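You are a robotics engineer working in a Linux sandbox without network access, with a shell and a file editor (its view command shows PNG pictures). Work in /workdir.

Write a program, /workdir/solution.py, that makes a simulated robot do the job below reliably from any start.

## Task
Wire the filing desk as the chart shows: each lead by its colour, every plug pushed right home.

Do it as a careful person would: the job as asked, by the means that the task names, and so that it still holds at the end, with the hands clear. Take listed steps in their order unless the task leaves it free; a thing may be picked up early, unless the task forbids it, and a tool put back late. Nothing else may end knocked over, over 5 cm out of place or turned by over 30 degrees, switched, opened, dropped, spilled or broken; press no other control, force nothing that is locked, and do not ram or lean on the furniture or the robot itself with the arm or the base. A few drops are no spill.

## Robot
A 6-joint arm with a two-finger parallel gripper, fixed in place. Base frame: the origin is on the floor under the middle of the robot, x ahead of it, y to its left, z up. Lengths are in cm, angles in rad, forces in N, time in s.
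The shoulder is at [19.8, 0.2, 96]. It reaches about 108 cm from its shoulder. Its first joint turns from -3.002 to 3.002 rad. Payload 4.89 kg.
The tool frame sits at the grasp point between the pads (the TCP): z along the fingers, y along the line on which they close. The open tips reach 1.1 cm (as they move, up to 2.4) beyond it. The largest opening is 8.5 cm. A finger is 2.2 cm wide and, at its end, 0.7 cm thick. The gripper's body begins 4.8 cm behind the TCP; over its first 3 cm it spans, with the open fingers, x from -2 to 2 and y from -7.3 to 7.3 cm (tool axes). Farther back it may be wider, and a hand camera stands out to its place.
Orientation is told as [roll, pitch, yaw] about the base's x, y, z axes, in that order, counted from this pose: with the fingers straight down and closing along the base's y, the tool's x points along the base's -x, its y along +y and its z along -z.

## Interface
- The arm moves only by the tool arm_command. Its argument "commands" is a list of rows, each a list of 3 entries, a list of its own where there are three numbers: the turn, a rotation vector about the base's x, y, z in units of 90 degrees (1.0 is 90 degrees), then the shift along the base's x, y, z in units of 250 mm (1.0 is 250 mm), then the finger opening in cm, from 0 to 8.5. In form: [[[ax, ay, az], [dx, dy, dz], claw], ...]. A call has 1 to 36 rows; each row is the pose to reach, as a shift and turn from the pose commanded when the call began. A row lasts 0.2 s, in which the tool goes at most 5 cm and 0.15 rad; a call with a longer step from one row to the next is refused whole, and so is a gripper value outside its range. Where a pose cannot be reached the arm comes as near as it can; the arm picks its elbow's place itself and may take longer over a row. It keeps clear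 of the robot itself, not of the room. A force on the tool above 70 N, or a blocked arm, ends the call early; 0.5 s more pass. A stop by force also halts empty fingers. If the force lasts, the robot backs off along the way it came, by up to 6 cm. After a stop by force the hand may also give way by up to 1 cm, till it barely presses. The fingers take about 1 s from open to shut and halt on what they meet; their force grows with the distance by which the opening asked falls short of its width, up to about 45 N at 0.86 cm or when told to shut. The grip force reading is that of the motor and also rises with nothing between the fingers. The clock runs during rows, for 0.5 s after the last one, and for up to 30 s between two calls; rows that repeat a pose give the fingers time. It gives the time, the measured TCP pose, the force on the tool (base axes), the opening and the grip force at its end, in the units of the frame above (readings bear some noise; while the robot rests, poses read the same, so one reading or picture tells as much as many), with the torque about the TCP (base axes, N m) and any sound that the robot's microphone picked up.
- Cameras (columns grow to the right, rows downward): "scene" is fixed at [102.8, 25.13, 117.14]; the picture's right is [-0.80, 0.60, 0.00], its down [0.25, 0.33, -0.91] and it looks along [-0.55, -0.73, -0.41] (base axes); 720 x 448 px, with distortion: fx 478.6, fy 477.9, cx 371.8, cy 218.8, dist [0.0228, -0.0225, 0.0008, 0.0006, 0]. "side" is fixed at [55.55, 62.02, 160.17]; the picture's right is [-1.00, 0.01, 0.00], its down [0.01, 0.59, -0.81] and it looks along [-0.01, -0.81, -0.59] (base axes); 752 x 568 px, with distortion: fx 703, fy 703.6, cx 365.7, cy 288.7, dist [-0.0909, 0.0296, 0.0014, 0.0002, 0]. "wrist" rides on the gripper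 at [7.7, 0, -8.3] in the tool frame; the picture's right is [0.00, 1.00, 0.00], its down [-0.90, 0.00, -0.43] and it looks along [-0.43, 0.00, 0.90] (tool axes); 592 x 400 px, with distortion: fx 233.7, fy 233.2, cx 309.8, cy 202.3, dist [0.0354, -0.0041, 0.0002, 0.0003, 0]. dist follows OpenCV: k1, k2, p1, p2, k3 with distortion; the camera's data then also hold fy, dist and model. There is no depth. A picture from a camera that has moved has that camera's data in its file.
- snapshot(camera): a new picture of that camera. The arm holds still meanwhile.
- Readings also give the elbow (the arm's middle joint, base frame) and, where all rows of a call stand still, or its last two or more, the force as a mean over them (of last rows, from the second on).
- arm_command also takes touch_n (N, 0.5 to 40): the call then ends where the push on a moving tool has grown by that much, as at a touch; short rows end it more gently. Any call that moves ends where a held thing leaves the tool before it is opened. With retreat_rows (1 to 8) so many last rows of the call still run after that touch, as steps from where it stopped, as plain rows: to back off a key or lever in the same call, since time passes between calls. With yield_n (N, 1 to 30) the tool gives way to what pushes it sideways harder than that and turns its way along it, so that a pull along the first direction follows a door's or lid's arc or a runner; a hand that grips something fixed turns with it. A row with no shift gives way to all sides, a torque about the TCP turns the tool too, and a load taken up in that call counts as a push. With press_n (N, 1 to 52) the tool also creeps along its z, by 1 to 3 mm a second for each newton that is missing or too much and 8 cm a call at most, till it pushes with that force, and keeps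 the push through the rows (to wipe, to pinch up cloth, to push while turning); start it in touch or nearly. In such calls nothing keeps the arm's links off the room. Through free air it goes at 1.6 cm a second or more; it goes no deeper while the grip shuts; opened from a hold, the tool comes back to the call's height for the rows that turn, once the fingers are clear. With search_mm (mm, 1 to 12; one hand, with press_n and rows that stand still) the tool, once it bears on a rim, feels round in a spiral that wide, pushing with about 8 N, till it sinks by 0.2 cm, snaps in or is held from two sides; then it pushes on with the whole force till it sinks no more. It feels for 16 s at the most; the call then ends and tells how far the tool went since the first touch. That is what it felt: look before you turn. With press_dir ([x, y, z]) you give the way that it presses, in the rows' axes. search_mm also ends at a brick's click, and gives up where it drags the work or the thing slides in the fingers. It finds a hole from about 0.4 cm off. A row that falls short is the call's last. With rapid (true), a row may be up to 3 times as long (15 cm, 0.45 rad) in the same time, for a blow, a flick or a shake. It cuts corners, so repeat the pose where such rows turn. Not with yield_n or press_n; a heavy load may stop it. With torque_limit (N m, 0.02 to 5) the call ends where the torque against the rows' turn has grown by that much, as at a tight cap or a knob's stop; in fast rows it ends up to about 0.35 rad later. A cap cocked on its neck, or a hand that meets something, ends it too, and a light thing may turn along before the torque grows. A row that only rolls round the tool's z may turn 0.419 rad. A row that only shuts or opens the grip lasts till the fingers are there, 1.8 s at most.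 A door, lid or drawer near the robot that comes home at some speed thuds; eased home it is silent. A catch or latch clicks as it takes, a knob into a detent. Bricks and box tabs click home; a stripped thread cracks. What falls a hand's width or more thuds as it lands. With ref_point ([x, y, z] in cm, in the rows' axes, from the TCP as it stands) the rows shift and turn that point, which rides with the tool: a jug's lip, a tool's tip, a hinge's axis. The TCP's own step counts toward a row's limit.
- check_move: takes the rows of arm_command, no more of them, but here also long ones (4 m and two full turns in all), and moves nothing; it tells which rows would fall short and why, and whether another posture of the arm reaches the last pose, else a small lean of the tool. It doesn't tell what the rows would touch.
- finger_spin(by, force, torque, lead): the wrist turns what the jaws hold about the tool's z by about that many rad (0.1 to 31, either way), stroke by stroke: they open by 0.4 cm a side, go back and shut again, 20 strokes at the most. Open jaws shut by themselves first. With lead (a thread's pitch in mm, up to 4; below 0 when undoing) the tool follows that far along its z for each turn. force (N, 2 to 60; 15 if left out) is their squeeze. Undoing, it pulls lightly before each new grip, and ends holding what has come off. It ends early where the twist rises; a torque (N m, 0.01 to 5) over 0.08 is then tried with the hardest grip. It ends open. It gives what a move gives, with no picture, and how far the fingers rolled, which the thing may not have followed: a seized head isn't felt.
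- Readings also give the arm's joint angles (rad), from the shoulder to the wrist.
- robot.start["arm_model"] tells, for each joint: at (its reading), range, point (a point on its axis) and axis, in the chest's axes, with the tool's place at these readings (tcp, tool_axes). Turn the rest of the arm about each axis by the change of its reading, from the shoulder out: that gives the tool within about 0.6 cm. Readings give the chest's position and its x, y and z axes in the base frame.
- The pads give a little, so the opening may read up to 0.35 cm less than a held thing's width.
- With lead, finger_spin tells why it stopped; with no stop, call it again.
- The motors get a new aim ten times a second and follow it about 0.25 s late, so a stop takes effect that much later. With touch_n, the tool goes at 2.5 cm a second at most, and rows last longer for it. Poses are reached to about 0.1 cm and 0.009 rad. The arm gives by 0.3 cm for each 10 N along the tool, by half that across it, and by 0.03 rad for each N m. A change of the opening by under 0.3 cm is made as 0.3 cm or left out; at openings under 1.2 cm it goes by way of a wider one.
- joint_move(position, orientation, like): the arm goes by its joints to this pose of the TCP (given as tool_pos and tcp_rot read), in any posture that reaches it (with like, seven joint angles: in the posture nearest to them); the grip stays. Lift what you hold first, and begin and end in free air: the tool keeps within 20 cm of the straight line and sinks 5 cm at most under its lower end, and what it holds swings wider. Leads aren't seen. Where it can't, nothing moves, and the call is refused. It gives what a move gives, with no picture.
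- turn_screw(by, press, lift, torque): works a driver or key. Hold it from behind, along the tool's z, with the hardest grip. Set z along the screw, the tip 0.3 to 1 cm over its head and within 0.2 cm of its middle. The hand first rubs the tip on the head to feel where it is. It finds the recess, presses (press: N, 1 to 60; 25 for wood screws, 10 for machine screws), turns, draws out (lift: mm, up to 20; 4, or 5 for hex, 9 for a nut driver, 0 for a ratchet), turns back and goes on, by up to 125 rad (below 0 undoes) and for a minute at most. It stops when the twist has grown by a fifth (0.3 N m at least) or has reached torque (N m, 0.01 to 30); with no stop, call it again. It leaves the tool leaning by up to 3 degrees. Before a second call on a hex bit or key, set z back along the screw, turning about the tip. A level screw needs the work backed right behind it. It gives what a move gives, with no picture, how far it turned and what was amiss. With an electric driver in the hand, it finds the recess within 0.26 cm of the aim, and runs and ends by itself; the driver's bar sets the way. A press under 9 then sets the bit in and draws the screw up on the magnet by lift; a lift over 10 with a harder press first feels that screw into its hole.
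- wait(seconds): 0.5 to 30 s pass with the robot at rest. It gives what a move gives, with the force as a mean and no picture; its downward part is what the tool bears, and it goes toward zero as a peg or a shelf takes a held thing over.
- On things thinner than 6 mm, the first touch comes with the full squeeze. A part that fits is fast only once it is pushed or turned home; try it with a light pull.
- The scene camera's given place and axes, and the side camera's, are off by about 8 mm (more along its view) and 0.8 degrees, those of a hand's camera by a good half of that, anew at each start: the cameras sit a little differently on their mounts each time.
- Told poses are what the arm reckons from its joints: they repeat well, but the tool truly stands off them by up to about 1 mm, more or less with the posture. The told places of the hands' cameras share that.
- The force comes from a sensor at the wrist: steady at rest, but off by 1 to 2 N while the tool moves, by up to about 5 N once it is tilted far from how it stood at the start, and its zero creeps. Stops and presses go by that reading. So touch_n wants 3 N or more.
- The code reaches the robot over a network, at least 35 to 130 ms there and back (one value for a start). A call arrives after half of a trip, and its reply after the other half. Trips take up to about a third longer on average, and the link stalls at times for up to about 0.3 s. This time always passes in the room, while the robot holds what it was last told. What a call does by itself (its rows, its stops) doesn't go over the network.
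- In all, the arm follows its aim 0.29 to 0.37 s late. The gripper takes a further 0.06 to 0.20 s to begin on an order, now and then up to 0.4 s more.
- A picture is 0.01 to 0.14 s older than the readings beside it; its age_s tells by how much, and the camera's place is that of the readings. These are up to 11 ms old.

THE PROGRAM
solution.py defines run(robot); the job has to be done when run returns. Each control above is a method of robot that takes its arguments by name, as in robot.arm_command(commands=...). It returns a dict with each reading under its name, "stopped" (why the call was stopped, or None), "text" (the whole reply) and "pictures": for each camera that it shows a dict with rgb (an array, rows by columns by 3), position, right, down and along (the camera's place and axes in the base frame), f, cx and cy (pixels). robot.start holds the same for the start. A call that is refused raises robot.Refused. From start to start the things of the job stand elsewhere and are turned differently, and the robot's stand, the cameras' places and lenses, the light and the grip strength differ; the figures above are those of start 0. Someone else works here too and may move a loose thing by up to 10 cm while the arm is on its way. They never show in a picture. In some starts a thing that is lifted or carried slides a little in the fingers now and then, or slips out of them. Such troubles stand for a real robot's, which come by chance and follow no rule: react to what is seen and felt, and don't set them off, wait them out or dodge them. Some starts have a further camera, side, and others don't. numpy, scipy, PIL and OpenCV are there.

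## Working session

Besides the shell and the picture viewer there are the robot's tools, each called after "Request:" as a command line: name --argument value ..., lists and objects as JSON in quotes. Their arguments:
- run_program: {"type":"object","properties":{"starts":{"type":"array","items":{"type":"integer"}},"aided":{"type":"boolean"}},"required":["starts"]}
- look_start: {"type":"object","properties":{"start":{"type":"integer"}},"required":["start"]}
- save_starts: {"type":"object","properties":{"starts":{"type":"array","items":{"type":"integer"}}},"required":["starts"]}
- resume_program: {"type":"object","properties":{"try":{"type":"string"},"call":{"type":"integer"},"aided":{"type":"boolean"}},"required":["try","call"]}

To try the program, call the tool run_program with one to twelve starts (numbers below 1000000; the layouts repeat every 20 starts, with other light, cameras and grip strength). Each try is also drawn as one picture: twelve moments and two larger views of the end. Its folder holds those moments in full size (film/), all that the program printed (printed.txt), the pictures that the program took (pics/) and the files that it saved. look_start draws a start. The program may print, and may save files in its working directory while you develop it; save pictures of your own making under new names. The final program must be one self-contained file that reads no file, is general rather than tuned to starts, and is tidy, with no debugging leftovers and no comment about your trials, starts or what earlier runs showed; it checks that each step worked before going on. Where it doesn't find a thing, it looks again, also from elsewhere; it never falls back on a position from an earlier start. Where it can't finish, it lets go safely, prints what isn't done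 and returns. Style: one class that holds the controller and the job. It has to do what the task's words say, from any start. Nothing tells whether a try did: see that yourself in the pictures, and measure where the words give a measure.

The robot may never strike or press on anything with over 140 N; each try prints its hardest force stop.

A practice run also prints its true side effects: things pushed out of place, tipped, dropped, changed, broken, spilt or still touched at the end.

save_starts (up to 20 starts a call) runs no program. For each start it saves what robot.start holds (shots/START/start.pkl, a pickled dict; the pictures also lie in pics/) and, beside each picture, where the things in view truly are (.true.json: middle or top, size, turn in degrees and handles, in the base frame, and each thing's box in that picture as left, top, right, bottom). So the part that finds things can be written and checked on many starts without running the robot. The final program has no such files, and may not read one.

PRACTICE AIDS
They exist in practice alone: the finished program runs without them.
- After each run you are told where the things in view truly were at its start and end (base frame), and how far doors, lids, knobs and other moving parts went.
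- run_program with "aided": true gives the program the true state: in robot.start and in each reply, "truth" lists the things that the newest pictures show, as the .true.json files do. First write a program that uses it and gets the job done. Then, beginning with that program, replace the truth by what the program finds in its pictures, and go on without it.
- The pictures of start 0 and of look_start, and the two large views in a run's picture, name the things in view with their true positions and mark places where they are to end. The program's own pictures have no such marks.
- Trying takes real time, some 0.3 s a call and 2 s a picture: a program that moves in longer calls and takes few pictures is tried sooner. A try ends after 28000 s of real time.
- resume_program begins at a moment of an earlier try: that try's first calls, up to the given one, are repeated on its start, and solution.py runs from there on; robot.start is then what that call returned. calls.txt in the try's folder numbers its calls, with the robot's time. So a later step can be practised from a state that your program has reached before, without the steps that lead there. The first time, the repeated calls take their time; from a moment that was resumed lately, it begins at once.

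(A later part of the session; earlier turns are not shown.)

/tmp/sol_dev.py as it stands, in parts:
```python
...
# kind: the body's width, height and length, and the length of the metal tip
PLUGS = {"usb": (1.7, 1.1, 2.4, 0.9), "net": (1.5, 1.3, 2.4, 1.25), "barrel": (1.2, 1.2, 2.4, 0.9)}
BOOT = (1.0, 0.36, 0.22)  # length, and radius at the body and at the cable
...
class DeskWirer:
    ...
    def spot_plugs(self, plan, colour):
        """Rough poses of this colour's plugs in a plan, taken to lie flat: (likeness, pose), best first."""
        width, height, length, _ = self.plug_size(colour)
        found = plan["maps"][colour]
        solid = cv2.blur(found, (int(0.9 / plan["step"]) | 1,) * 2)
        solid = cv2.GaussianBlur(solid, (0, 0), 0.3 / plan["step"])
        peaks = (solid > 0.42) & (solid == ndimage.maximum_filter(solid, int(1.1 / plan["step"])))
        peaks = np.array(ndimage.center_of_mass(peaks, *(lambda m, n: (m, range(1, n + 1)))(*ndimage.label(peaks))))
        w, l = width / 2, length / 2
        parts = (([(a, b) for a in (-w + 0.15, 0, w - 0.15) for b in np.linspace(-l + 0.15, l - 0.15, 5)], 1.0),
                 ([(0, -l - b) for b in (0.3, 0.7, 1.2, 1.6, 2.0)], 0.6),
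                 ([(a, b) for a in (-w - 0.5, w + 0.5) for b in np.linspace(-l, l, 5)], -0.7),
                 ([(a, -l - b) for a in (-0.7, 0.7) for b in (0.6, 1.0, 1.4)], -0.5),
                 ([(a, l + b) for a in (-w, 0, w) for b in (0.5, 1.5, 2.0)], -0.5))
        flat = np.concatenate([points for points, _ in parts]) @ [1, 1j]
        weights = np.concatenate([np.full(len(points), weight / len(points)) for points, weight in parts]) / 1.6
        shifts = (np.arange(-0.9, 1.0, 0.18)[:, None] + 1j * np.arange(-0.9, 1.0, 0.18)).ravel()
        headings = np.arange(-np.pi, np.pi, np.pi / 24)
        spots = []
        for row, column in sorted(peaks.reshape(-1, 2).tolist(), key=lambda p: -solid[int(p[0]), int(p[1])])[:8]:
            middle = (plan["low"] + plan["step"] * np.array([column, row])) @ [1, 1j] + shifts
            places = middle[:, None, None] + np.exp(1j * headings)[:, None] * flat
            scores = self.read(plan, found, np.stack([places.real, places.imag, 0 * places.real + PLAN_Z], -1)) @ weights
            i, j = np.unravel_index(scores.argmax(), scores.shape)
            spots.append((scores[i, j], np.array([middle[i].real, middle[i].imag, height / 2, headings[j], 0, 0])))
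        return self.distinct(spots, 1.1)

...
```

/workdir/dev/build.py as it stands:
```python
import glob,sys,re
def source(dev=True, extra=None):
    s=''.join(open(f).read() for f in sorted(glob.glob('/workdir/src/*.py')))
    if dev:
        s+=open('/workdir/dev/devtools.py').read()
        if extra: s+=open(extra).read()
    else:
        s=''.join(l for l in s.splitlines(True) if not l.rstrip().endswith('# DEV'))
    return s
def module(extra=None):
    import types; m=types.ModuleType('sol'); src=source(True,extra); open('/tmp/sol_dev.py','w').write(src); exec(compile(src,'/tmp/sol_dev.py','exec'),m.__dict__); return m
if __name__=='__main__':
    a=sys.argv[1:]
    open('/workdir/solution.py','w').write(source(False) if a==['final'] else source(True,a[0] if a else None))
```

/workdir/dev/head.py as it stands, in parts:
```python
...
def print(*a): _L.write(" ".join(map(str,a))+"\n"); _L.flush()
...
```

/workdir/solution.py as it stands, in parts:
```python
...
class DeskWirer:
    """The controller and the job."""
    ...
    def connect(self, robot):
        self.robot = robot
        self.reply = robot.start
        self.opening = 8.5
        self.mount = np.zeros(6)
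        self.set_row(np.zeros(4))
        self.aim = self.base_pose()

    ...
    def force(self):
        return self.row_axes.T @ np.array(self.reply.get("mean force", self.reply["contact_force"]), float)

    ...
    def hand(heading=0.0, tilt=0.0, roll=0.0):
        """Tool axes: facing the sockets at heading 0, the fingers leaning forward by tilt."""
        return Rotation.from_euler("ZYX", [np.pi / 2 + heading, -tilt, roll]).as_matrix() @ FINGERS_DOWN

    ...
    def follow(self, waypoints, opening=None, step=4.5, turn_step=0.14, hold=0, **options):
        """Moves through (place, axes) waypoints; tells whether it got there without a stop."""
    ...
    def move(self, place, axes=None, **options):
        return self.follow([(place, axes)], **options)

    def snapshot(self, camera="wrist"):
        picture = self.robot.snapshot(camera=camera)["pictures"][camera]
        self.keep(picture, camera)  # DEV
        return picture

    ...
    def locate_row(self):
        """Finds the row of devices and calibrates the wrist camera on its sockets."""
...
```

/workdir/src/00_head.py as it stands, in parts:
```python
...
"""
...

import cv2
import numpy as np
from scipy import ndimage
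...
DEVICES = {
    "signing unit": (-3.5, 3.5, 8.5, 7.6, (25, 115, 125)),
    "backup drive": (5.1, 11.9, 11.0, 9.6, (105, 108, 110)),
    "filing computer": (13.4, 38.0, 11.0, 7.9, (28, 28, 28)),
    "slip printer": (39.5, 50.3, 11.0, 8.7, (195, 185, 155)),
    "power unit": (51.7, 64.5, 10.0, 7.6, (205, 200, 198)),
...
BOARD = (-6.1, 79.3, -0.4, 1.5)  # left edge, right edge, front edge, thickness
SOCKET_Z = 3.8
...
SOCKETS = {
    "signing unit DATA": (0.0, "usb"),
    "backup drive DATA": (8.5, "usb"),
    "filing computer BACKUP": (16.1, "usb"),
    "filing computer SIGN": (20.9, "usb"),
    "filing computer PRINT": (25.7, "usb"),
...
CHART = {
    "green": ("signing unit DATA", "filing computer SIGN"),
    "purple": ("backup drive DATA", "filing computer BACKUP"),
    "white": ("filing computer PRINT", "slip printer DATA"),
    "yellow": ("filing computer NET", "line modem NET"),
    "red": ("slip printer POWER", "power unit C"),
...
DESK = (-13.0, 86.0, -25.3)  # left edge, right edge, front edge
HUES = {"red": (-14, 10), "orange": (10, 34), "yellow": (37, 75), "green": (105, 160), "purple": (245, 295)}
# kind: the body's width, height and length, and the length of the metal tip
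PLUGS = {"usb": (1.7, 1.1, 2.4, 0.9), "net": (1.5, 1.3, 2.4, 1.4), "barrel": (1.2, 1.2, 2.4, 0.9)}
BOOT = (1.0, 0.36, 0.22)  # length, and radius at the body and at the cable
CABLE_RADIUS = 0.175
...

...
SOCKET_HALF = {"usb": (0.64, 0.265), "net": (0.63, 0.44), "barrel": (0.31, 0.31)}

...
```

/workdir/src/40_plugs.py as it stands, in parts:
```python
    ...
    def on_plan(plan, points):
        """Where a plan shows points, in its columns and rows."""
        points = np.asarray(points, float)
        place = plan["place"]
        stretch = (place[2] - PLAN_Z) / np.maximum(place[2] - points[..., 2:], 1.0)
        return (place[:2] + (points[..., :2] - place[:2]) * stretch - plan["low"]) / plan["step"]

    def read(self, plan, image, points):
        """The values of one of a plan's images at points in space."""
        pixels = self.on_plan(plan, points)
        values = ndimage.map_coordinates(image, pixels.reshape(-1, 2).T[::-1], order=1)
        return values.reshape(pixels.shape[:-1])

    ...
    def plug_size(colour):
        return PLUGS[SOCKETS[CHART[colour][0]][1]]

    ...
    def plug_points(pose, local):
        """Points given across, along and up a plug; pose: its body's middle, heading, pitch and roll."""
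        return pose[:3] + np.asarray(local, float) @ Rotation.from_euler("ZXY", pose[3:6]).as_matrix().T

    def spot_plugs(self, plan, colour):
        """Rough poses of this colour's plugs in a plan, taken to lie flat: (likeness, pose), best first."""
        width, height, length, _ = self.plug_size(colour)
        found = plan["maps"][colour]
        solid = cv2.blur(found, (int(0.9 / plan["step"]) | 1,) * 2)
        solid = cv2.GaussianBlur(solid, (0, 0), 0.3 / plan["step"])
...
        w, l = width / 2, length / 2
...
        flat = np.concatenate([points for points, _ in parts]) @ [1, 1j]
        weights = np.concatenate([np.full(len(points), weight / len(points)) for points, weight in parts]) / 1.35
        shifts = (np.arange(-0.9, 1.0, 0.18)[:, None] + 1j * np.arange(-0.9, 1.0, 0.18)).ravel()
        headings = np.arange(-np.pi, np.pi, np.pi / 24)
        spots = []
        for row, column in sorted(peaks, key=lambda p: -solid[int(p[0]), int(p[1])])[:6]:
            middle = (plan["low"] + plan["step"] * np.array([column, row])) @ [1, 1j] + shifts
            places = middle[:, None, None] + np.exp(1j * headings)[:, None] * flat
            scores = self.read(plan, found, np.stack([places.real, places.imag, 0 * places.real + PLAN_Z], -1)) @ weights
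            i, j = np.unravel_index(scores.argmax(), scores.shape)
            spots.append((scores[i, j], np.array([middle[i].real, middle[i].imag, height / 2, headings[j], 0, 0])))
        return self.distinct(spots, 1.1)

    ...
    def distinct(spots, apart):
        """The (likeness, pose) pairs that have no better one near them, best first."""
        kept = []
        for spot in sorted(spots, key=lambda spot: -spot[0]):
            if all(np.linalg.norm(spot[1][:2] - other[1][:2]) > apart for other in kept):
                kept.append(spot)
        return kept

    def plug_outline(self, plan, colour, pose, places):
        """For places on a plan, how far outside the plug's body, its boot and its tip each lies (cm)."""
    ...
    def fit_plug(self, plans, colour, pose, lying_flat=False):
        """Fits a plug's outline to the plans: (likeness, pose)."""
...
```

```bash
cd /workdir
python3 - <<'E'
s=open('/workdir/src/40_plugs.py').read()
old=s[s.index("        parts = (([(a, b) for a in (-w + 0.15"):s.index("        flat = np.concatenate")]
new='''        parts = (([(a, b) for a in (0.15 - w, w - 0.15) for b in np.linspace(0.15 - l, l - 0.15, 6)], 1.0),
                 ([(0, -l - b) for b in (0.3, 0.7, 1.2, 1.6, 2.0)], 0.35),
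                 ([(a, b) for a in (-w - 0.5, w + 0.5) for b in np.linspace(-l, l, 5)], -0.6),
                 ([(a, -l - b) for a in (-0.7, 0.7) for b in (0.6, 1.0, 1.4)], -0.4),
                 ([(a, l + b) for a in (-w, 0, w) for b in (0.5, 1.5, 2.0)], -0.4))
'''
s=s.replace(old,new).replace("for points, weight in parts]) / 1.6","for points, weight in parts]) / 1.35")
s=s.replace('''        peaks = (solid > 0.42) & (solid == ndimage.maximum_filter(solid, int(1.1 / plan["step"])))
        peaks = np.array(ndimage.center_of_mass(peaks, *(lambda m, n: (m, range(1, n + 1)))(*ndimage.label(peaks))))
''','''        labels, count = ndimage.label((solid > 0.45) & (solid == ndimage.maximum_filter(solid, int(1.1 / plan["step"]))))
        peaks = ndimage.center_of_mass(labels > 0, labels, range(1, count + 1))
''').replace("sorted(peaks.reshape(-1, 2).tolist(), key","sorted(peaks, key").replace("[:8]:","[:6]:")
open('/workdir/src/40_plugs.py','w').write(s)
s=open('/workdir/src/00_head.py').read()
s=s.replace('"net": (1.5, 1.3, 2.4, 1.25), "barrel": (1.2, 1.2, 2.4, 0.9)}','"net": (1.5, 1.3, 2.4, 1.4), "barrel": (1.2, 1.2, 2.4, 0.9)}')
s=s.replace('PLAN_Z = 0.6\n','''PLAN_Z = 0.6  # height of the plane onto which pictures of the desk are unwarped
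HOME_Y = -1.3  # where the middle of a plug's body is once it is home

HOVER_Z = 13.5  # at this height of the tool the fingers clear the devices
CARRY_Z = 5.5  # at this height a held plug clears the plugs that are home
CAMERA_BEHIND = 7.7
FINGER_REACH = 2.41
GRIP_TILT = 0.12
''')
s=s.replace("import cv2\n","from itertools import permutations, product\n\nimport cv2\n")
open('/workdir/src/00_head.py','w').write(s)
E
cat > src/50_find.py <<'E'
    # ---------------------------------------------------------- finding the plugs

    def open_sockets(self, colour):
        return [socket for socket in CHART[colour] if socket not in self.seated]

    def is_loose(self, colour, pose, plan):
        """Whether a plug spotted in a plan is something other than one that is home."""
        homes = [(SOCKETS[socket][0], HOME_Y, SOCKET_Z) for socket in CHART[colour] if socket in self.seated]
        return all(np.linalg.norm(self.on_plan(plan, home) - self.on_plan(plan, pose[:3])) * plan["step"] > 1.6
                   for home in homes)

    def rise(self):
        """Lifts the hand straight up till it clears the devices."""
        place = self.pose(aimed=True)[0]
        if place[2] < HOVER_Z - 0.1:
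            self.move((*place[:2], HOVER_Z))

    def look_down(self, x, y, z=HOVER_Z):
        """A wrist picture with the camera over (x, y), as far as the room allows."""
        self.rise()
        self.move((min(x, 77.0), min(y + CAMERA_BEHIND, 1.5), z), self.hand(), hold=1)
        return self.snapshot()

    def survey(self, colours, near=None, height=21.0):
        """Looks along the desk till it has seen the loose plugs of these leads; notes their poses."""
        stations = [-1.0, 19.0, 38.0, 57.0, 76.0]
        near = self.pose()[0][0] if near is None else near
        if len(colours) == 1:
            stations = [near] + sorted(stations, key=lambda x: abs(x - near))
        else:
            known = [pose[0] for colour in colours for pose in self.loose.get(colour, [])]
            stations.sort(key=lambda x: (bool(known) and min(abs(x - np.array(known))) > 11, x if near < 38 else -x))
        spots = {colour: [] for colour in colours}
        for x in stations:
            self.tag = "survey"  # DEV
            plan = self.plan(self.look_down(x, -17.0, height), (x - 17, DESK[2] - 3), (x + 17, 2), 0.1)
            for colour in colours:
                rough = [spot for spot in self.spot_plugs(plan, colour)
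                         if spot[0] > 0.45 and abs(spot[1][0] - x) < 14.5 and self.is_loose(colour, spot[1], plan)]
                for score, pose in rough[:3]:
                    likeness, pose = self.fit_plug([plan], colour, pose, lying_flat=True)
                    spots[colour].append(((score + likeness) / 2, pose))
                spots[colour] = self.distinct(spots[colour], 1.3)[:len(self.open_sockets(colour))]
            if all(sum(spot[0] > 0.68 for spot in spots[colour]) == len(self.open_sockets(colour)) for colour in colours):
                break
        self.note("survey", {c: [(round(s, 2), p[[0, 1, 3]].round(1).tolist()) for s, p in spots[c]] for c in spots})  # DEV
        for colour in colours:
            self.loose[colour] = sorted((pose for score, pose in spots[colour] if score > 0.42), key=lambda pose: pose[0])

    def examine(self, colour, rough):
        """Looks at a plug from three sides: (its pose, the plans), or None if it is not there."""
        side = 1 if self.pose()[0][0] > rough[0] else -1
        middle = min(rough[0], 72.0)
        self.tag = ("close", colour, rough)  # DEV
        pictures = [self.look_down(x, rough[1] + dy) for x, dy in
                    ((middle + 7 * side, -5.0), (middle - 7 * side, -5.0), (rough[0], 2.0))]
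        plans = [self.plan(picture, rough[:2] - 8, rough[:2] + 8, 0.08) for picture in pictures]
        pose = self.recognise(colour, rough, plans)
        return None if pose is None else (pose, plans)

    def recognise(self, colour, rough, plans):
        """The pose of the plug that the plans show near a rough one, or None."""
        spots = [spot for plan in plans for spot in self.spot_plugs(plan, colour)
                 if spot[0] > 0.4 and np.linalg.norm(spot[1][:2] - rough[:2]) < 3 and self.is_loose(colour, spot[1], plan)]
        if not spots:
            return None
        best = max(spots, key=lambda spot: spot[0] - 0.1 * np.linalg.norm(spot[1][:2] - rough[:2]))[1]
        start = best.copy()
        start[:2] = np.mean([pose[:2] for _, pose in spots if np.linalg.norm(pose[:2] - best[:2]) < 1.2], axis=0)
        likeness, pose = self.fit_plug(plans, colour, start)
        self.note("close", colour, round(likeness, 2), pose.round(2), [round(s[0], 2) for s in spots])  # DEV
        return pose if likeness > 0.35 else None

    def clutter(self, colour, pose, plans):
        """Points round a plug, across, along and above its place on the desk, that other things may fill."""
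        local = np.stack(np.meshgrid(np.arange(-4.5, 4.51, 0.15), np.arange(-3.0, 2.6, 0.15),
                                     np.arange(0.1, 4.8, 0.15)), -1).reshape(-1, 3)
        points = self.plug_points(np.array([*pose[:2], 0, pose[3], 0, 0]), local)
        filled, foreign = np.ones(len(points), bool), np.zeros(len(points))
        for plan in plans:
            rows, columns = plan["seen"].shape
            places = np.stack(np.meshgrid(np.arange(columns), np.arange(rows)), -1).reshape(-1, 2)
            outside = np.min(self.plug_outline(plan, colour, pose, places), axis=0).reshape(rows, columns)
            leads = np.max(list(plan["maps"].values()), axis=0)
            coloured = np.max([plan["maps"][name] for name in HUES if name != colour], axis=0)
            others = np.where(outside > 0.2, leads, coloured)
            filled &= self.read(plan, np.maximum(leads, outside < 0.1), points) + 1 - self.read(plan, plan["seen"], points) > 0.6
            foreign += self.read(plan, others, points) > 0.6
        return local[filled & (foreign >= 2)]

E
cat > src/60_hands.py <<'E'
    # ------------------------------------------------------------ handling a plug

    def grip_pose(self, colour, pose, back, low):
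        """The tool's pose with the fingers this far behind a plug's middle and above its underside."""
        axes = self.hand(pose[3], GRIP_TILT + pose[4])
        height = low + 1.1 * np.sin(GRIP_TILT) - self.plug_size(colour)[1] / 2
        return self.plug_points(np.r_[pose[:5], 0], (0, -back, height)) - FINGER_REACH * axes[:, 2], axes

    def hand_is_clear(self, place, axes, opening):
        """Whether the fingers and knuckles stay off the board and the devices."""
        outline = ((1.1, opening / 2 + 0.7, 2.4), (0.9, opening / 2 + 1.35, 1.7), (1.4, opening / 2 + 1.4, -1.6),
                   (1.3, opening / 2 + 2.7, -2.6), (1.95, opening / 2 + 1.5, -3.2), (1.1, opening / 4 + 4.0, -4.9),
                   (1.95, opening / 4 + 2.2, -5.5), (1.1, 6.7, -7.2))
        points = place + (np.array(outline)[:, None] * list(product((-1, 1), (-1, 1), (1,)))).reshape(-1, 3) @ axes.T
        x, y, z = points.T
        blocks = [(BOARD[0], BOARD[1], BOARD[2], BOARD[3])]
        blocks += [(left - 0.8, right + 0.8, 0.0, top) for left, right, _, top, _ in DEVICES.values()]
        return not any(((x > left - 0.15) & (x < right + 0.15) & (y > front - 0.15) & (z < top + 0.2)).any()
                       for left, right, front, top in blocks)

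    def choose_grip(self, colour, pose, clutter):
        """The grip that disturbs least: (its cost, back, low, room at the left, room at the right)."""
        width, height = self.plug_size(colour)[:2]
        across, along, up = clutter.T
        grips = []
        for back, low, left, right in product((0.6, 0.9, 1.2, 1.5, 0.1, -0.5, -1.1), (0.2, 0.45), *[(0.6, 0.3)] * 2):
            place, axes = self.grip_pose(colour, pose, back, low)
            place = place + self.plug_points(np.r_[0, 0, 0, pose[3], 0, 0], ((right - left) / 2, 0, 0))
            if not self.hand_is_clear(place, axes, width + left + right):
                continue
            above = up - (pose[2] - height / 2 + low)
            reach = width / 2 + np.where(across < 0, left, right) + np.interp(above, (0.6, 0.8, 3.8, 4.8), (0.75, 1.4, 1.4, 2.7))
            swept = (above > 0) & (abs(along + back + GRIP_TILT * above) < 1.2) & (abs(across) < reach)
            cost = swept.sum() * 0.15 ** 3
            cost += 0.05 * abs(back - 0.6) + 0.15 * (back < 0.5) + 0.1 * (low - 0.2) + 0.08 * (1.2 - left - right)
            grips.append((cost, back, low, left, right))
        return min(grips, default=None)

    def holds(self, colour):
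        return abs(self.reply["grip_width"] - self.plug_size(colour)[0]) < 0.14

    def pick(self, colour, pose, grip):
        """Takes a plug and lifts it clear; tells whether it is in the fingers."""
        _, back, low, left, right = grip
        opening = self.plug_size(colour)[0] + left + right
        place, axes = self.grip_pose(colour, pose, back, low)
        aside = self.plug_points(np.r_[0, 0, 0, pose[3], 0, 0], ((right - left) / 2, 0, 0))
        above = place + aside
        self.follow([((*above[:2], HOVER_Z), axes), ((*above[:2], max(above[2] + 2.5, 8.0)), None)], opening=opening)
        if not self.move(above, step=0.5, touch_n=5):
            short = self.pose()[0][2] - above[2]
            self.note("descent stopped", round(short, 2))  # DEV
            if short > 0.45:
                self.rise()
                return False
        self.move(self.pose(aimed=True)[0], opening=0.0)
        reached = self.pose()[0]
        self.note("gripped", colour, self.reply["grip_width"], np.round(grip, 2), self.force().round(1))  # DEV
        if not self.holds(colour):
            self.let_go(opening)
            return False
        self.held = axes.T @ (pose[:3] - reached) * [1, 0, 1]
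        behind = self.plug_points(np.r_[0, 0, 0, pose[3], 0, 0], (0, -1.5, 0))
        self.follow([(reached + [0, 0, 0.6], None), (reached + behind + [0, 0, 2.0], None),
                     (reached + behind + [0, 0, max(CARRY_Z - pose[2], 3.0)], None)], step=1.5)
        return self.holds(colour)

    def let_go(self, opening):
        """Opens the fingers where they are and lifts them away."""
        self.move(self.pose(aimed=True)[0], opening=opening)
        self.rise()

    def carrying(self, middle, heading=0.0):
        """The tool's pose that holds the plug level with its middle here."""
        axes = self.hand(heading, GRIP_TILT)
        return np.asarray(middle, float) - axes @ self.held, axes

    def held_middle(self):
        place, axes = self.pose()
        return place + axes @ self.held

    def carry(self, colour, x, y):
        """Brings the held plug over a place, facing the sockets; tells whether it is still held."""
        now = self.held_middle()
        lane = min(max(now[1], -14.0), -8.0) if abs(now[0] - x) > 3 else min(now[1], y)
        turning = (now[0], min(now[1], -5.0), CARRY_Z)
        waypoints = [(self.pose()[0] + np.subtract(turning, now), None), self.carrying((now[0], min(lane, turning[1]), CARRY_Z)),
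                     self.carrying((x, lane, CARRY_Z)), self.carrying((x, y, CARRY_Z))]
        return self.follow(waypoints, step=2.5) and self.holds(colour)

    def push_home(self, colour, socket):
        """Pushes the held plug into a socket; tells whether it snapped home."""
        _, _, length, tip = self.plug_size(colour)
        touching = -length / 2 - tip
        for dx, dz in ((0, 0), (0, 0.17), (0, -0.17), (0.17, 0), (-0.17, 0)):
            x, z = SOCKETS[socket][0] + dx, SOCKET_Z + dz
            self.follow([self.carrying((x, touching - 0.7, z)), self.carrying((x, touching - 0.4, z))], step=1.0)
            self.tag = ("hand", colour, socket, self.held)  # DEV
            self.snapshot()  # DEV
            self.move(*self.carrying((x, touching + 0.45, z)), step=0.2, hold=1)
            heard = self.heard
            first = (self.held_middle() - (x, touching, z)).round(2), self.force().round(1)  # DEV
            self.move(*self.carrying((x, HOME_Y + 0.75, z)), step=0.15, touch_n=max(26 + self.force()[1], 5))
            heard += self.heard
            self.note("push", colour, socket, dx, dz, *first, (self.held_middle() - (x, HOME_Y, z)).round(2), self.force().round(1), heard)  # DEV
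            if "snap" in heard:
                self.move(self.pose()[0] + [0, 0.05, 0])
                return True
            self.move(*self.carrying((x, touching - 0.9, z)), step=0.5)
            if not self.holds(colour):
                break
        return False

    def lay_down(self, colour, near):
        """Lays the held plug on a bare piece of the desk; returns its rough pose, or None if it was lost."""
        if not self.carry(colour, near, -8.0):
            return None
        self.move(*self.carrying((near, -6.0, 10.0)), hold=1)
        self.tag = ("bare", colour)  # DEV
        plan = self.plan(self.snapshot(), (near - 14, -21), (near + 14, 0), 0.1)
        taken = np.max([found for name, found in plan["maps"].items() if name != colour] + [1 - plan["seen"]], axis=0)
        own = cv2.morphologyEx(plan["maps"][colour], cv2.MORPH_OPEN, np.ones((9, 9), np.uint8))
        room = ndimage.distance_transform_edt(np.maximum(taken, own) < 0.6) * plan["step"]
        spots = np.array([(x, y, 0.0) for x in np.arange(near - 8, near + 8.1, 0.5) for y in np.arange(-15, -4.9, 0.5)])
        body = np.array([(0, 1.5, 0), (0, 0, 0), (0, -1.0, 0), (0, -2.0, 0)])
        clear = np.minimum(self.read(plan, room, spots[:, None] + body) + [0.8, 0, 0, 0.8], 2.6).min(1)
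        x, y, _ = spots[np.argmax(clear - 0.04 * abs(spots[:, 0] - near) - 0.02 * abs(spots[:, 1] + 8))]
        height = self.plug_size(colour)[1] / 2
        self.note("lay down", colour, x, y, clear.max().round(1))  # DEV
        self.follow([self.carrying((x, y, CARRY_Z)), self.carrying((x, y, height + 1.5))], step=2.5)
        self.move(*self.carrying((x, y, height)), step=0.3, touch_n=4)
        self.let_go(self.plug_size(colour)[0] + 1.2)
        return np.array([x, y, height, 0, 0, 0])

E
cat > src/70_job.py <<'E'
    # -------------------------------------------------------------------- the job

    def hindrance(self, colour, other):
        """How much wiring one lead gets in the way of a loose plug of another."""
        left, right = (SOCKETS[socket][0] for socket in CHART[colour])
        lying = [self.plug_points(pose, (0, along, 0))[:2] for pose in self.loose[colour] for along in (2, -14)]
        wired = [(x, y) for x in (left, right) for y in (0, -14)]

        def within(outline):
            hull = cv2.convexHull(np.array(outline, np.float32))
            return np.clip(1 + cv2.pointPolygonTest(hull, (float(other[0]), float(other[1])), True) / 3, 0, 1)

        beneath = sum(np.clip(2.5 - abs(other[0] - x) / 2, 0, 1) for x in (left, right)) * np.interp(other[1], (-17, -7), (0, 3))
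        return beneath + within(wired) + within(lying + wired) + (1.5 * within(lying) if lying else 0)

    def next_lead(self, colours):
        """The lead to begin with, so that the wired leads cover as few loose plugs as can be."""
        cost = {(a, b): sum(self.hindrance(a, pose) for pose in self.loose[b]) for a, b in permutations(colours, 2)}
        order = min(permutations(colours), key=lambda order: sum(
            cost[a, b] for i, a in enumerate(order) for b in order[i + 1:]))
        self.note("order", order)  # DEV
        return order[0]

    def next_plug(self, colour):
        """The loose plug of a lead to take first and its socket: the one that goes ahead of the other."""
        sockets, poses = self.open_sockets(colour), self.loose[colour]
        if len(sockets) == 1 or len(poses) == 1:
            return poses[0], min(sockets, key=lambda socket: abs(SOCKETS[socket][0] - poses[0][0]))
        poses = sorted(poses, key=lambda pose: self.plug_points(pose, (0, -3, 0))[0])
        rightward = sum(SOCKETS[socket][0] - pose[0] for socket, pose in zip(sockets, poses)) > 0
        return poses[int(rightward)], sockets[int(rightward)]

    def wire_plug(self, colour, rough, socket):
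        """Brings one plug home, laying it down and taking it afresh where need be; tells whether it is home."""
        width, height, length, tip = self.plug_size(colour)
        x = SOCKETS[socket][0]
        for _ in range(3):
            found = self.examine(colour, rough)
            if found is None:
                return False
            pose, plans = found
            flat = abs(pose[2] - height / 2) < 0.25 and abs(pose[4]) < 0.12
            if flat:
                pose = np.array([*pose[:2], height / 2, pose[3], 0, 0])
            grip = self.choose_grip(colour, pose, self.clutter(colour, pose, plans))
            if grip is None:
                self.note("no grip")  # DEV
                return False
            if not self.pick(colour, pose, grip):
                self.let_go(width + 1.2)
                return False
            if flat and grip[1] > 0.5:
                if self.carry(colour, x, -length / 2 - tip - 1.0) and self.push_home(colour, socket):
                    self.let_go(width + 1.2)
                    self.seated.add(socket)
                    return True
            rough = self.lay_down(colour, x) if self.holds(colour) else None
            if rough is None:
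                self.let_go(width + 1.2)
                return False
        return False

    def wire_lead(self, colour):
        for _ in range(4):
            if not self.loose[colour]:
                return
            pose, socket = self.next_plug(colour)
            others = [other[0] for other in self.loose[colour] if other is not pose]
            done = self.wire_plug(colour, pose, socket)
            self.note("PLUG", colour, socket, done)  # DEV
            if not self.open_sockets(colour):
                return
            x = SOCKETS[socket][0]
            self.survey([colour], np.clip(others[0], x - 20, x + 20) if done and others else pose[0])

    def wire_desk(self):
        self.locate_row()
        self.seated, self.loose = set(), {}
        tries = dict.fromkeys(CHART, 0)
        while True:
            colours = [colour for colour in CHART if self.open_sockets(colour) and tries[colour] < 2]
            if not colours:
                break
            self.survey(colours)
            fewest = min(tries[colour] for colour in colours)
            colour = self.next_lead([colour for colour in colours if tries[colour] == fewest])
            tries[colour] += 1
            self.wire_lead(colour)
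        self.tag = "final"  # DEV
        for x in (2, 20, 38, 56, 72):  # DEV
            self.look_down(x, -10, 18)  # DEV
        self.move((38, -12, 25))
        print("not done:", [socket for socket in SOCKETS if socket not in self.seated])


def run(robot):
    wirer = DeskWirer()
    wirer.connect(robot)
    wirer.wire_desk()
E
python3 dev/build.py && python3 -c "import ast;ast.parse(open('solution.py').read())"
```

```text
(no output)
```

Request:
run_program --starts '[0,1,2,4]'

```text
start 0: the program ran to its end; ended at 1473 s after 1035 calls; force stops 0; side effects: none; picture: runs/014_start0/film.png
truly, at the start (base frame, cm): green lead middle [61.6, -20.5, 72.8]; green plug middle [68.8, -27.0, 73.0], turned -151.0 degrees; green plug middle [63.2, -30.1, 73.1], turned -153.0 degrees; purple lead middle [78.9, -12.9, 72.8]; purple plug middle [83.9, -20.7, 73.0], turned -163.0 degrees; purple plug middle [79.1, -22.1, 73.0], turned -163.0 degrees; white lead middle [64.6, -30.6, 72.8]; white plug middle [71.5, -36.9, 73.0], turned -150.0 degrees; white plug middle [66.8, -39.7, 73.0], turned -150.0 degrees; yellow lead middle [22.5, -51.2, 72.1]; yellow plug middle [36.5, -53.2, 73.1], turned -137.0 degrees; yellow plug middle [23.3, -65.4, 73.1], turned -137.0 degrees; red lead middle [41.5, -47.9, 72.8]; red plug middle [48.8, -53.6, 73.1], turned -144.0 degrees; red plug middle [44.6, -56.7, 73.1], turned -144.0 degrees; black lead middle [51.7, -41.7, 72.8]
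truly, at the end (base frame, cm): green lead middle [68.5, -31.9, 74.7]; green plug middle [80.9, -29.8, 76.3], turned -135.0 degrees; green plug middle [66.1, -44.6, 76.3], turned -135.0 degrees; purple lead middle [66.1, -32.5, 74.6]; purple plug middle [74.9, -35.8, 76.3], turned -135.0 degrees; purple plug middle [69.5, -41.2, 76.3], turned -135.0 degrees; white lead middle [47.7, -47.7, 74.0]; white plug middle [58.0, -43.6, 73.3], turned -115.0 degrees; white plug middle [51.0, -59.7, 76.3], turned -135.0 degrees; yellow lead middle [38.8, -60.9, 74.9]; yellow plug middle [56.0, -54.9, 76.3], turned -134.0 degrees; yellow plug middle [32.6, -78.4, 76.3], turned -136.0 degrees; red lead middle [36.5, -63.0, 74.4]; red plug middle [47.3, -63.4, 76.3], turned -135.0 degrees; red plug middle [36.8, -73.9, 76.3], turned -136.0 degrees; black lead middle [45.2, -50.1, 73.8]
not done: ['filing computer PRINT', 'power unit A']

start 1: the program ran to its end; ended at 818 s after 618 calls; force stops 38, the hardest at 124 N; side effects: none; picture: runs/014_start1/film.png
truly, at the start (base frame, cm): green lead middle [37.4, 43.8, 72.9]; green plug middle [40.0, 53.2, 73.0], turned -35.0 degrees; green plug middle [45.4, 49.4, 73.1], turned -35.0 degrees; purple lead middle [39.6, 57.2, 72.8]; purple plug middle [45.3, 64.1, 73.0], turned -49.0 degrees; purple plug middle [48.5, 60.3, 73.0], turned -49.0 degrees; white lead middle [45.0, 48.1, 72.8]; white plug middle [50.0, 56.1, 73.0], turned -49.0 degrees; white plug middle [53.6, 51.9, 73.0], turned -49.0 degrees; yellow lead middle [71.1, 18.5, 72.7]; yellow plug middle [74.7, 32.3, 73.1], turned -53.0 degrees; yellow plug middle [85.4, 17.8, 73.1], turned -53.0 degrees; red lead middle [44.3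, 35.5, 72.9]; red plug middle [51.9, 40.8, 73.1], turned -72.0 degrees; red plug middle [53.6, 35.8, 73.1], turned -71.0 degrees; black lead middle [51.8, 38.3, 72.8]
truly, at the end (base frame, cm): green lead middle [42.6, 57.5, 75.3]; green plug middle [40.4, 70.2, 76.3], turned -44.0 degrees; green plug middle [55.1, 55.5, 76.2], turned -45.0 degrees; purple lead middle [42.5, 56.1, 74.7]; purple plug middle [46.4, 64.2, 76.3], turned -45.0 degrees; purple plug middle [51.8, 58.9, 76.3], turned -45.0 degrees; white lead middle [58.8, 40.6, 75.0]; white plug middle [58.6, 52.1, 76.3], turned -45.0 degrees; white plug middle [70.3, 40.3, 76.3], turned -45.0 degrees; yellow lead middle [70.2, 26.7, 74.4]; yellow plug middle [63.1, 39.8, 73.1], turned -51.0 degrees; yellow plug middle [89.0, 21.9, 76.3], turned -44.0 degrees; red lead middle [77.1, 30.0, 81.1]; red plug middle [74.0, 36.6, 76.4], turned -45.0 degrees; red plug middle [84.4, 26.2, 76.3], turned -46.0 degrees; black lead middle [64.9, 34.9, 74.5]
not done: []

start 2: the program ran to its end; ended at 925 s after 701 calls; force stops 0; side effects: none; picture: runs/014_start2/film.png
truly, at the start (base frame, cm): green lead middle [24.0, 77.2, 72.8]; green plug middle [27.1, 86.4, 73.0], turned -38.0 degrees; green plug middle [32.2, 82.4, 73.0], turned -38.0 degrees; purple lead middle [11.9, 89.5, 72.8]; purple plug middle [20.1, 93.8, 73.0], turned -78.0 degrees; purple plug middle [21.1, 88.9, 73.0], turned -78.0 degrees; white lead middle [33.5, 68.4, 72.8]; white plug middle [36.1, 77.5, 73.0], turned -33.0 degrees; white plug middle [40.7, 74.5, 73.0], turned -33.0 degrees; yellow lead middle [52.6, 31.9, 72.4]; yellow plug middle [49.8, 45.9, 73.1], turned -28.0 degrees; yellow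 plug middle [65.7, 37.4, 73.1], turned -28.0 degrees; red lead middle [46.4, 47.1, 72.8]; red plug middle [48.0, 56.0, 73.1], turned -23.0 degrees; red plug middle [52.8, 54.0, 73.1], turned -23.0 degrees; black lead middle [41.5, 59.4, 72.8]
truly, at the end (base frame, cm): green lead middle [23.8, 77.1, 72.8]; green plug middle [26.8, 86.2, 73.0], turned -42.0 degrees; green plug middle [32.2, 82.4, 73.0], turned -38.0 degrees; purple lead middle [29.2, 76.4, 74.6]; purple plug middle [32.3, 85.3, 76.2], turned -41.0 degrees; purple plug middle [37.6, 80.1, 76.3], turned -45.0 degrees; white lead middle [39.7, 65.6, 73.6]; white plug middle [44.4, 73.2, 76.2], turned -42.0 degrees; white plug middle [40.8, 73.4, 73.0], turned 8.0 degrees; yellow lead middle [57.4, 49.4, 74.8]; yellow plug middle [51.3, 66.6, 76.2], turned -45.0 degrees; yellow plug middle [74.8, 43.2, 76.3], turned -45.0 degrees; red lead middle [59.4, 47.1, 74.4]; red plug middle [59.9, 57.9, 76.3], turned -45.0 degrees; red plug middle [70.3, 47.4, 76.3], turned -45.0 degrees; black lead middle [51.9, 52.8, 73.5]
not done: ['signing unit DATA', 'filing computer SIGN', 'filing computer POWER', 'slip printer DATA']

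start 4: the program ran to its end; ended at 1182 s after 883 calls; force stops 0; side effects: none; picture: runs/014_start4/film.png
truly, at the start (base frame, cm): green lead middle [65.3, -13.8, 72.9]; green plug middle [75.0, -16.1, 73.0], turned -119.0 degrees; green plug middle [71.5, -20.7, 73.1], turned -117.0 degrees; purple lead middle [72.1, 0.2, 72.7]; purple plug middle [75.9, -8.3, 73.0], turned -172.0 degrees; purple plug middle [70.9, -9.0, 73.0], turned -172.0 degrees; white lead middle [69.1, -19.5, 72.8]; white plug middle [76.4, -25.5, 73.0], turned -149.0 degrees; white plug middle [71.6, -28.3, 73.0], turned -143.0 degrees; yellow lead middle [32.5, -44.5, 72.8]; yellow plug middle [47.1, -41.1, 73.2], turned -113.0 degrees; yellow plug middle [38.0, -56.9, 73.1], turned -114.0 degrees; red lead middle [44.1, -38.7, 72.8]; red plug middle [51.5, -44.1, 73.1], turned -144.0 degrees; red plug middle [47.5, -47.4, 73.1], turned -141.0 degrees; black lead middle [51.5, -30.9, 72.8]
truly, at the end (base frame, cm): green lead middle [72.0, -21.4, 74.6]; green plug middle [84.4, -19.2, 76.3], turned -135.0 degrees; green plug middle [69.6, -34.0, 76.4], turned -135.0 degrees; purple lead middle [69.4, -22.1, 74.6]; purple plug middle [78.4, -25.2, 76.3], turned -135.0 degrees; purple plug middle [73.0, -30.6, 76.3], turned -135.0 degrees; white lead middle [54.9, -37.7, 74.5]; white plug middle [66.2, -37.4, 76.3], turned -135.0 degrees; white plug middle [54.5, -49.1, 76.3], turned -135.0 degrees; yellow lead middle [42.5, -50.0, 74.3]; yellow plug middle [59.5, -44.3, 76.3], turned -133.0 degrees; yellow plug middle [36.1, -67.7, 76.3], turned -136.0 degrees; red lead middle [39.6, -52.9, 74.1]; red plug middle [50.8, -52.8, 76.3], turned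 -134.0 degrees; red plug middle [40.3, -63.2, 76.2], turned -135.0 degrees; black lead middle [49.5, -43.2, 74.5]
not done: ['power unit B']
```

```bash
cd /workdir; grep -v "   mv" runs/014_start1/log.txt | grep -v "survey" | cut -c1-200 | head -120
```

```text
   3.8 c2 rough [40.182 69.747 71.552 -0.757] [39.845 68.04  72.369 -0.735] 0.65 [40.422 70.551 72.844 -0.785]
  23.1 c26 calibration 33 0.15 0.5 [ 0.416  0.349  0.406 -0.004 -0.001 -0.002] [41.291 71.165 72.517 -0.786]
  36.2 c37 order ('yellow', 'red', 'black', 'white', 'green', 'purple', 'orange')
  42.2 c43 close yellow 0.76 [51.03 -4.08  0.65 -0.15 -0.   -0.02] [np.float64(1.0), np.float64(1.0), np.float64(1.0)]
  48.7 c46 gripped yellow 1.48 [0.  0.6 0.2 0.6 0.6] [ 0.  -0.5  0.2]
  59.8 c52 push yellow filing computer NET 0 0 [-0.    0.34 -0.02] [ 0.6 -3.6  0.8] [0.03 0.06 0.02] [  0.9 -20.3   3.1] snap
  63.1 c55 PLUG yellow filing computer NET True
  71.3 c63 close yellow 0.78 [68.19 -6.63  0.58 -0.9   0.02  0.  ] [np.float64(1.0), np.float64(1.0), np.float64(1.0)]
  78.5 c66 gripped yellow 1.51 [0.  0.6 0.2 0.6 0.6] [ 0.2 -0.1  0. ]
  90.2 c72 push yellow line modem NET 0 0 [ 0.02  0.36 -0.01] [ 1.3 -3.3  0. ] [0.05 0.04 0.01] [ -0.9 -21.    1.5] snap
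  93.5 c75 PLUG yellow line modem NET True
 100.5 c81 order ('red', 'black', 'white', 'green', 'purple', 'orange')
 106.4 c87 close red 0.78 [ 33.64 -16.27   0.61  -0.45  -0.02   0.01] [np.float64(1.0), np.float64(1.0), np.float64(0.98)]
 113.2 c90 gripped red 1.21 [0.05 0.9  0.2  0.6  0.3 ] [ 0.3 -0.3  0.2]
 125.9 c96 push red power unit C 0 0 [0.01 0.22 0.06] [-0.1 -7.1  0. ] [0.03 0.02 0.05] [ -0.1 -20.1   2.9] snap
 129.2 c99 PLUG red power unit C True
 136.5 c107 close red 0.75 [ 39.76 -17.21   0.65   1.75  -0.08  -0.08] [np.float64(1.0), np.float64(1.0), np.float64(1.0)]
 144.9 c110 gripped red 1.21 [ 0.21 -0.5   0.2   0.6   0.6 ] [ 0.4 -0.4  0.2]
 152.8 c114 lay down red 46.5 -5.5 2.6
 163.6 c124 close red 0.76 [46.54 -5.49  0.63 -0.   -0.05 -0.05] [np.float64(1.0), np.float64(1.0), np.float64(1.0)]
 169.7 c127 gripped red 1.21 [0.  0.6 0.2 0.6 0.6] [-0.1 -0.5  0. ]
 178.8 c133 push red slip printer POWER 0 0 [0.03 0.2  0.1 ] [-1.6 -7.9  3.4] [0.04 0.05 0.06] [ -1.9 -21.6   5.1] snap
 182.1 c136 PLUG red slip printer POWER True
 196.9 c146 order ('black', 'white', 'green', 'purple', 'orange')
 203.5 c152 close black 0.59 [36.94 -6.66  0.54  0.51  0.05  0.04] [np.float64(0.61), np.float64(0.97), np.float64(0.63), np.float64(0.52)]
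 210.0 c155 gripped black 1.21 [3.01 1.5  0.45 0.6  0.6 ] [ 0.3 -0.2 -0.1]
 220.0 c159 PLUG black power unit A False
 228.8 c169 close black 0.73 [45.78 -6.35  0.54 -0.36 -0.05 -0.01] [np.float64(0.99), np.float64(0.99), np.float64(0.99)]
 232.8 c171 descent stopped 3.61
 234.8 c173 PLUG black power unit A False
 245.3 c185 close black 0.72 [45.79 -6.3   0.37 -0.36 -0.07  0.03] [np.float64(1.0), np.float64(0.96), np.float64(0.98)]
 249.3 c187 descent stopped 3.51
 251.3 c189 PLUG black power unit A False
 262.2 c201 close black 0.68 [45.75 -6.33  0.46 -0.36 -0.06  0.07] [np.float64(1.0), np.float64(0.96), np.float64(0.98)]
 266.9 c203 descent stopped 4.09
 268.9 c205 PLUG black power unit A False
 283.8 c224 order ('white', 'green', 'purple', 'orange')
 290.8 c233 close white 0.68 [21.63 -4.58 -0.42 -0.   -0.05  0.48] [np.float64(1.0), np.float64(1.0), np.float64(1.0)]
 293.7 c235 descent stopped 9.78
 297.8 c237 PLUG white slip printer DATA False
 322.8 c259 close white 0.67 [21.94 -4.8   0.17  0.06 -0.15  0.51] [np.float64(1.0), np.float64(1.0), np.float64(1.0)]
 326.6 c261 descent stopped 9.37
 330.0 c263 PLUG white filing computer PRINT False
 351.6 c282 close white 0.66 [22.04 -4.8   0.32 -0.   -0.04  0.5 ] [np.float64(1.0), np.float64(1.0), np.float64(1.0)]
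 355.4 c284 descent stopped 9.12
 357.8 c286 PLUG white slip printer DATA False
 364.6 c294 close white 0.69 [22.31 -4.89  0.7  -0.07  0.02  0.14] [np.float64(1.0), np.float64(0.97), np.float64(0.99)]
 369.5 c296 descent stopped 0.73
 371.7 c298 PLUG white slip printer DATA False
 387.0 c310 order ('green', 'purple', 'orange')
 395.3 c316 close green 0.76 [ 11.82 -13.65   0.57   0.17   0.02  -0.05] [np.float64(0.97), np.float64(1.0), np.float64(0.92)]
 402.2 c319 gripped green 1.68 [0.25 0.9  0.45 0.6  0.6 ] [ 0.2 -0.4 -0.7]
 412.8 c325 push green signing unit DATA 0 0 [0.04 0.22 0.03] [ 0.8 -9.8  1.3] [-0.01  0.01  0.05] [  1.4 -23.1   3.5] snap
 416.0 c328 PLUG green signing unit DATA True
 424.2 c336 close green 0.77 [ 17.73 -13.19   0.56  -1.16  -0.01   0.05] [np.float64(1.0), np.float64(0.99), np.float64(0.98)]
 431.7 c339 gripped green 1.68 [0.07 0.6  0.45 0.6  0.6 ] [0.2 0.1 0.1]
 443.2 c345 push green filing computer SIGN 0 0 [-0.05  0.18  0.06] [ 0.3 -9.8  1.6] [0.   0.02 0.07] [  2.3 -23.    4.2] snap
 446.9 c348 PLUG green filing computer SIGN True
 456.6 c356 order ('purple', 'orange')
 466.2 c362 close purple 0.64 [12.69 -2.54  0.6  -0.   -0.01  0.04] [np.float64(1.0), np.float64(1.0), np.float64(0.98)]
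 473.0 c365 gripped purple 1.72 [ 0.32 -0.5   0.2   0.6   0.6 ] [ 0.  -0.3 -0.6]
 477.9 c369 lay down purple 13.600000000000001 -7.5 2.6
 489.3 c379 close purple 0.75 [13.72 -7.11  0.54 -0.18  0.02  0.01] [np.float64(1.0), np.float64(1.0), np.float64(0.97)]
 495.6 c382 gripped purple 1.68 [ 0.26 -0.5   0.2   0.6   0.6 ] [-0.1 -0.2 -0.6]
 500.5 c386 lay down purple 13.100000000000001 -8.0 2.6
 511.6 c396 close purple 0.73 [13.03 -7.94  0.57 -0.    0.03  0.  ] [np.float64(1.0), np.float64(1.0), np.float64(0.96)]
 518.0 c399 gripped purple 1.68 [ 0.26 -1.1   0.2   0.6   0.6 ] [-0.  -0.6 -0.4]
 522.7 c403 lay down purple 13.600000000000001 -7.5 2.6
 529.0 c407 PLUG purple filing computer BACKUP False
 535.6 c415 close purple 0.75 [13.52 -7.53  0.54 -0.    0.02 -0.01] [np.float64(1.0), np.float64(1.0), np.float64(1.0)]
 541.9 c418 gripped purple 1.68 [0.34 0.6  0.45 0.6  0.3 ] [ 0.1 -0.9 -0.4]
 551.3 c424 push purple filing computer BACKUP 0 0 [-0.02  0.14  0.03] [  0.4 -10.    1.9] [-0.01 -0.02  0.06] [  1.1 -23.5   3.7] snap
 554.5 c427 PLUG purple filing computer BACKUP True
 561.1 c435 close purple 0.76 [ 8.51 -5.37  0.55  0.53  0.    0.03] [np.float64(1.0), np.float64(1.0), np.float64(1.0)]
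 567.8 c438 gripped purple 1.72 [0.  0.6 0.2 0.6 0.6] [ 0.2 -0.6 -0.2]
 577.5 c444 push purple backup drive DATA 0 0 [0.01 0.2  0.01] [-0.2 -8.6  1.5] [0.02 0.04 0.03] [  2.2 -23.7   4.1] snap
 580.8 c447 PLUG purple backup drive DATA True
 587.8 c453 order ('orange',)
 592.9 c459 close orange 0.57 [ 70.18 -16.83   0.55  -0.    -0.02  -0.04] [np.float64(1.0), np.float64(1.0), np.float64(0.95)]
 599.3 c462 gripped orange 1.21 [0.  0.6 0.2 0.6 0.6] [ 0.4 -0.6 -0. ]
 610.1 c468 push orange power unit B 0 0 [0.02 0.19 0.02] [ 0.8 -9.4  0.2] [0.02 0.06 0.04] [ -1.3 -21.5   2.4] snap
 613.2 c471 PLUG orange power unit B True
 620.1 c479 close orange 0.8 [ 73.19 -15.42   0.62  -1.46  -0.01  -0.  ] [np.float64(1.0), np.float64(1.0), np.float64(1.0)]
 628.4 c482 gripped orange 1.21 [0.  0.6 0.2 0.6 0.6] [-0.3 -0.   0.2]
 640.2 c488 push orange line modem POWER 0 0 [0.01 0.14 0.02] [-1.5 -9.   1.3] [0.04 0.02 0.05] [ -2.  -22.6   2.6] snap
 643.5 c491 PLUG orange line modem POWER True
 648.4 c495 order ('black', 'white')
 654.0 c501 close black 0.72 [45.79 -6.35  0.41 -0.36 -0.05  0.01] [np.float64(0.99), np.float64(0.98), np.float64(0.97)]
 660.4 c504 gripped black 1.21 [0.  0.6 0.2 0.6 0.6] [-0.2 -0.4 -0.5]
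 670.5 c510 push black power unit A 0 0 [0.04 0.24 0.04] [ 1.7 -6.2  0.7] [0.01 0.02 0.04] [ -0.3 -23.5   2.5] snap
 674.0 c513 PLUG black power unit A True
 681.4 c521 close black 0.73 [29.49 -6.07  0.28  1.   -0.06 -0.1 ] [np.float64(0.97), np.float64(1.0), np.float64(0.99)]
 689.2 c524 gripped black 1.21 [0.  0.6 0.2 0.6 0.6] [ 0.  -0.3 -0.2]
 695.3 c528 lay down black 30.5 -8.0 2.6
 706.3 c538 close black 0.73 [30.33 -8.17  0.32  0.77 -0.02  0.03] [np.float64(1.0), np.float64(0.98), np.float64(1.0)]
 712.5 c540 descent stopped 0.02
 714.0 c541 gripped black 1.21 [0.  0.6 0.2 0.6 0.6] [ 0.2 -0.7 -0. ]
 719.8 c545 lay down black 30.5 -8.0 2.6
 730.4 c555 close black 0.74 [30.57 -7.84  0.38  0.67 -0.01  0.01] [np.float64(1.0), np.float64(0.99), np.float64(1.0)]
 737.3 c558 gripped black 1.21 [0.  0.6 0.2 0.6 0.6] [ 0.1 -0.2  0. ]
 747.4 c564 push black filing computer POWER 0 0 [0.   0.19 0.02] [-1.3 -7.6  1.8] [0.04 0.01 0.03] [  0.1 -24.3   3.9] snap
 750.5 c567 PLUG black filing computer POWER True
 752.0 c569 order ('white',)
 757.0 c575 close white 0.59 [22.24 -4.93  0.68 -0.    0.01  0.16] [np.float64(1.0), np.float64(0.88), np.float64(0.99)]
 763.1 c578 gripped white 1.72 [0.47 1.5  0.45 0.3  0.6 ] [-0.2 -0.5 -0.3]
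 773.6 c584 push white slip printer DATA 0 0 [-0.02  0.11 -0.01] [ -1.4 -10.3   1.9] [0.02 0.02 0.01] [  0.2 -21.7   2.9] snap
 776.9 c587 PLUG white slip printer DATA True
 783.9 c595 close white 0.75 [21.83 -5.87  0.71  1.    0.01 -0.07] [np.float64(0.99), np.float64(0.94), np.float64(0.98)]
 791.3 c598 gripped white 1.72 [0.01 0.6  0.2  0.6  0.6 ] [-0.3 -0.7  0.2]
 802.0 c604 push white filing computer PRINT 0 0 [0.06 0.25 0.03] [-0.6 -7.6  0.4] [0.03 0.01 0.01] [  0.4 -21.3   3.4] snap
 805.3 c607 PLUG white filing computer PRINT True
```

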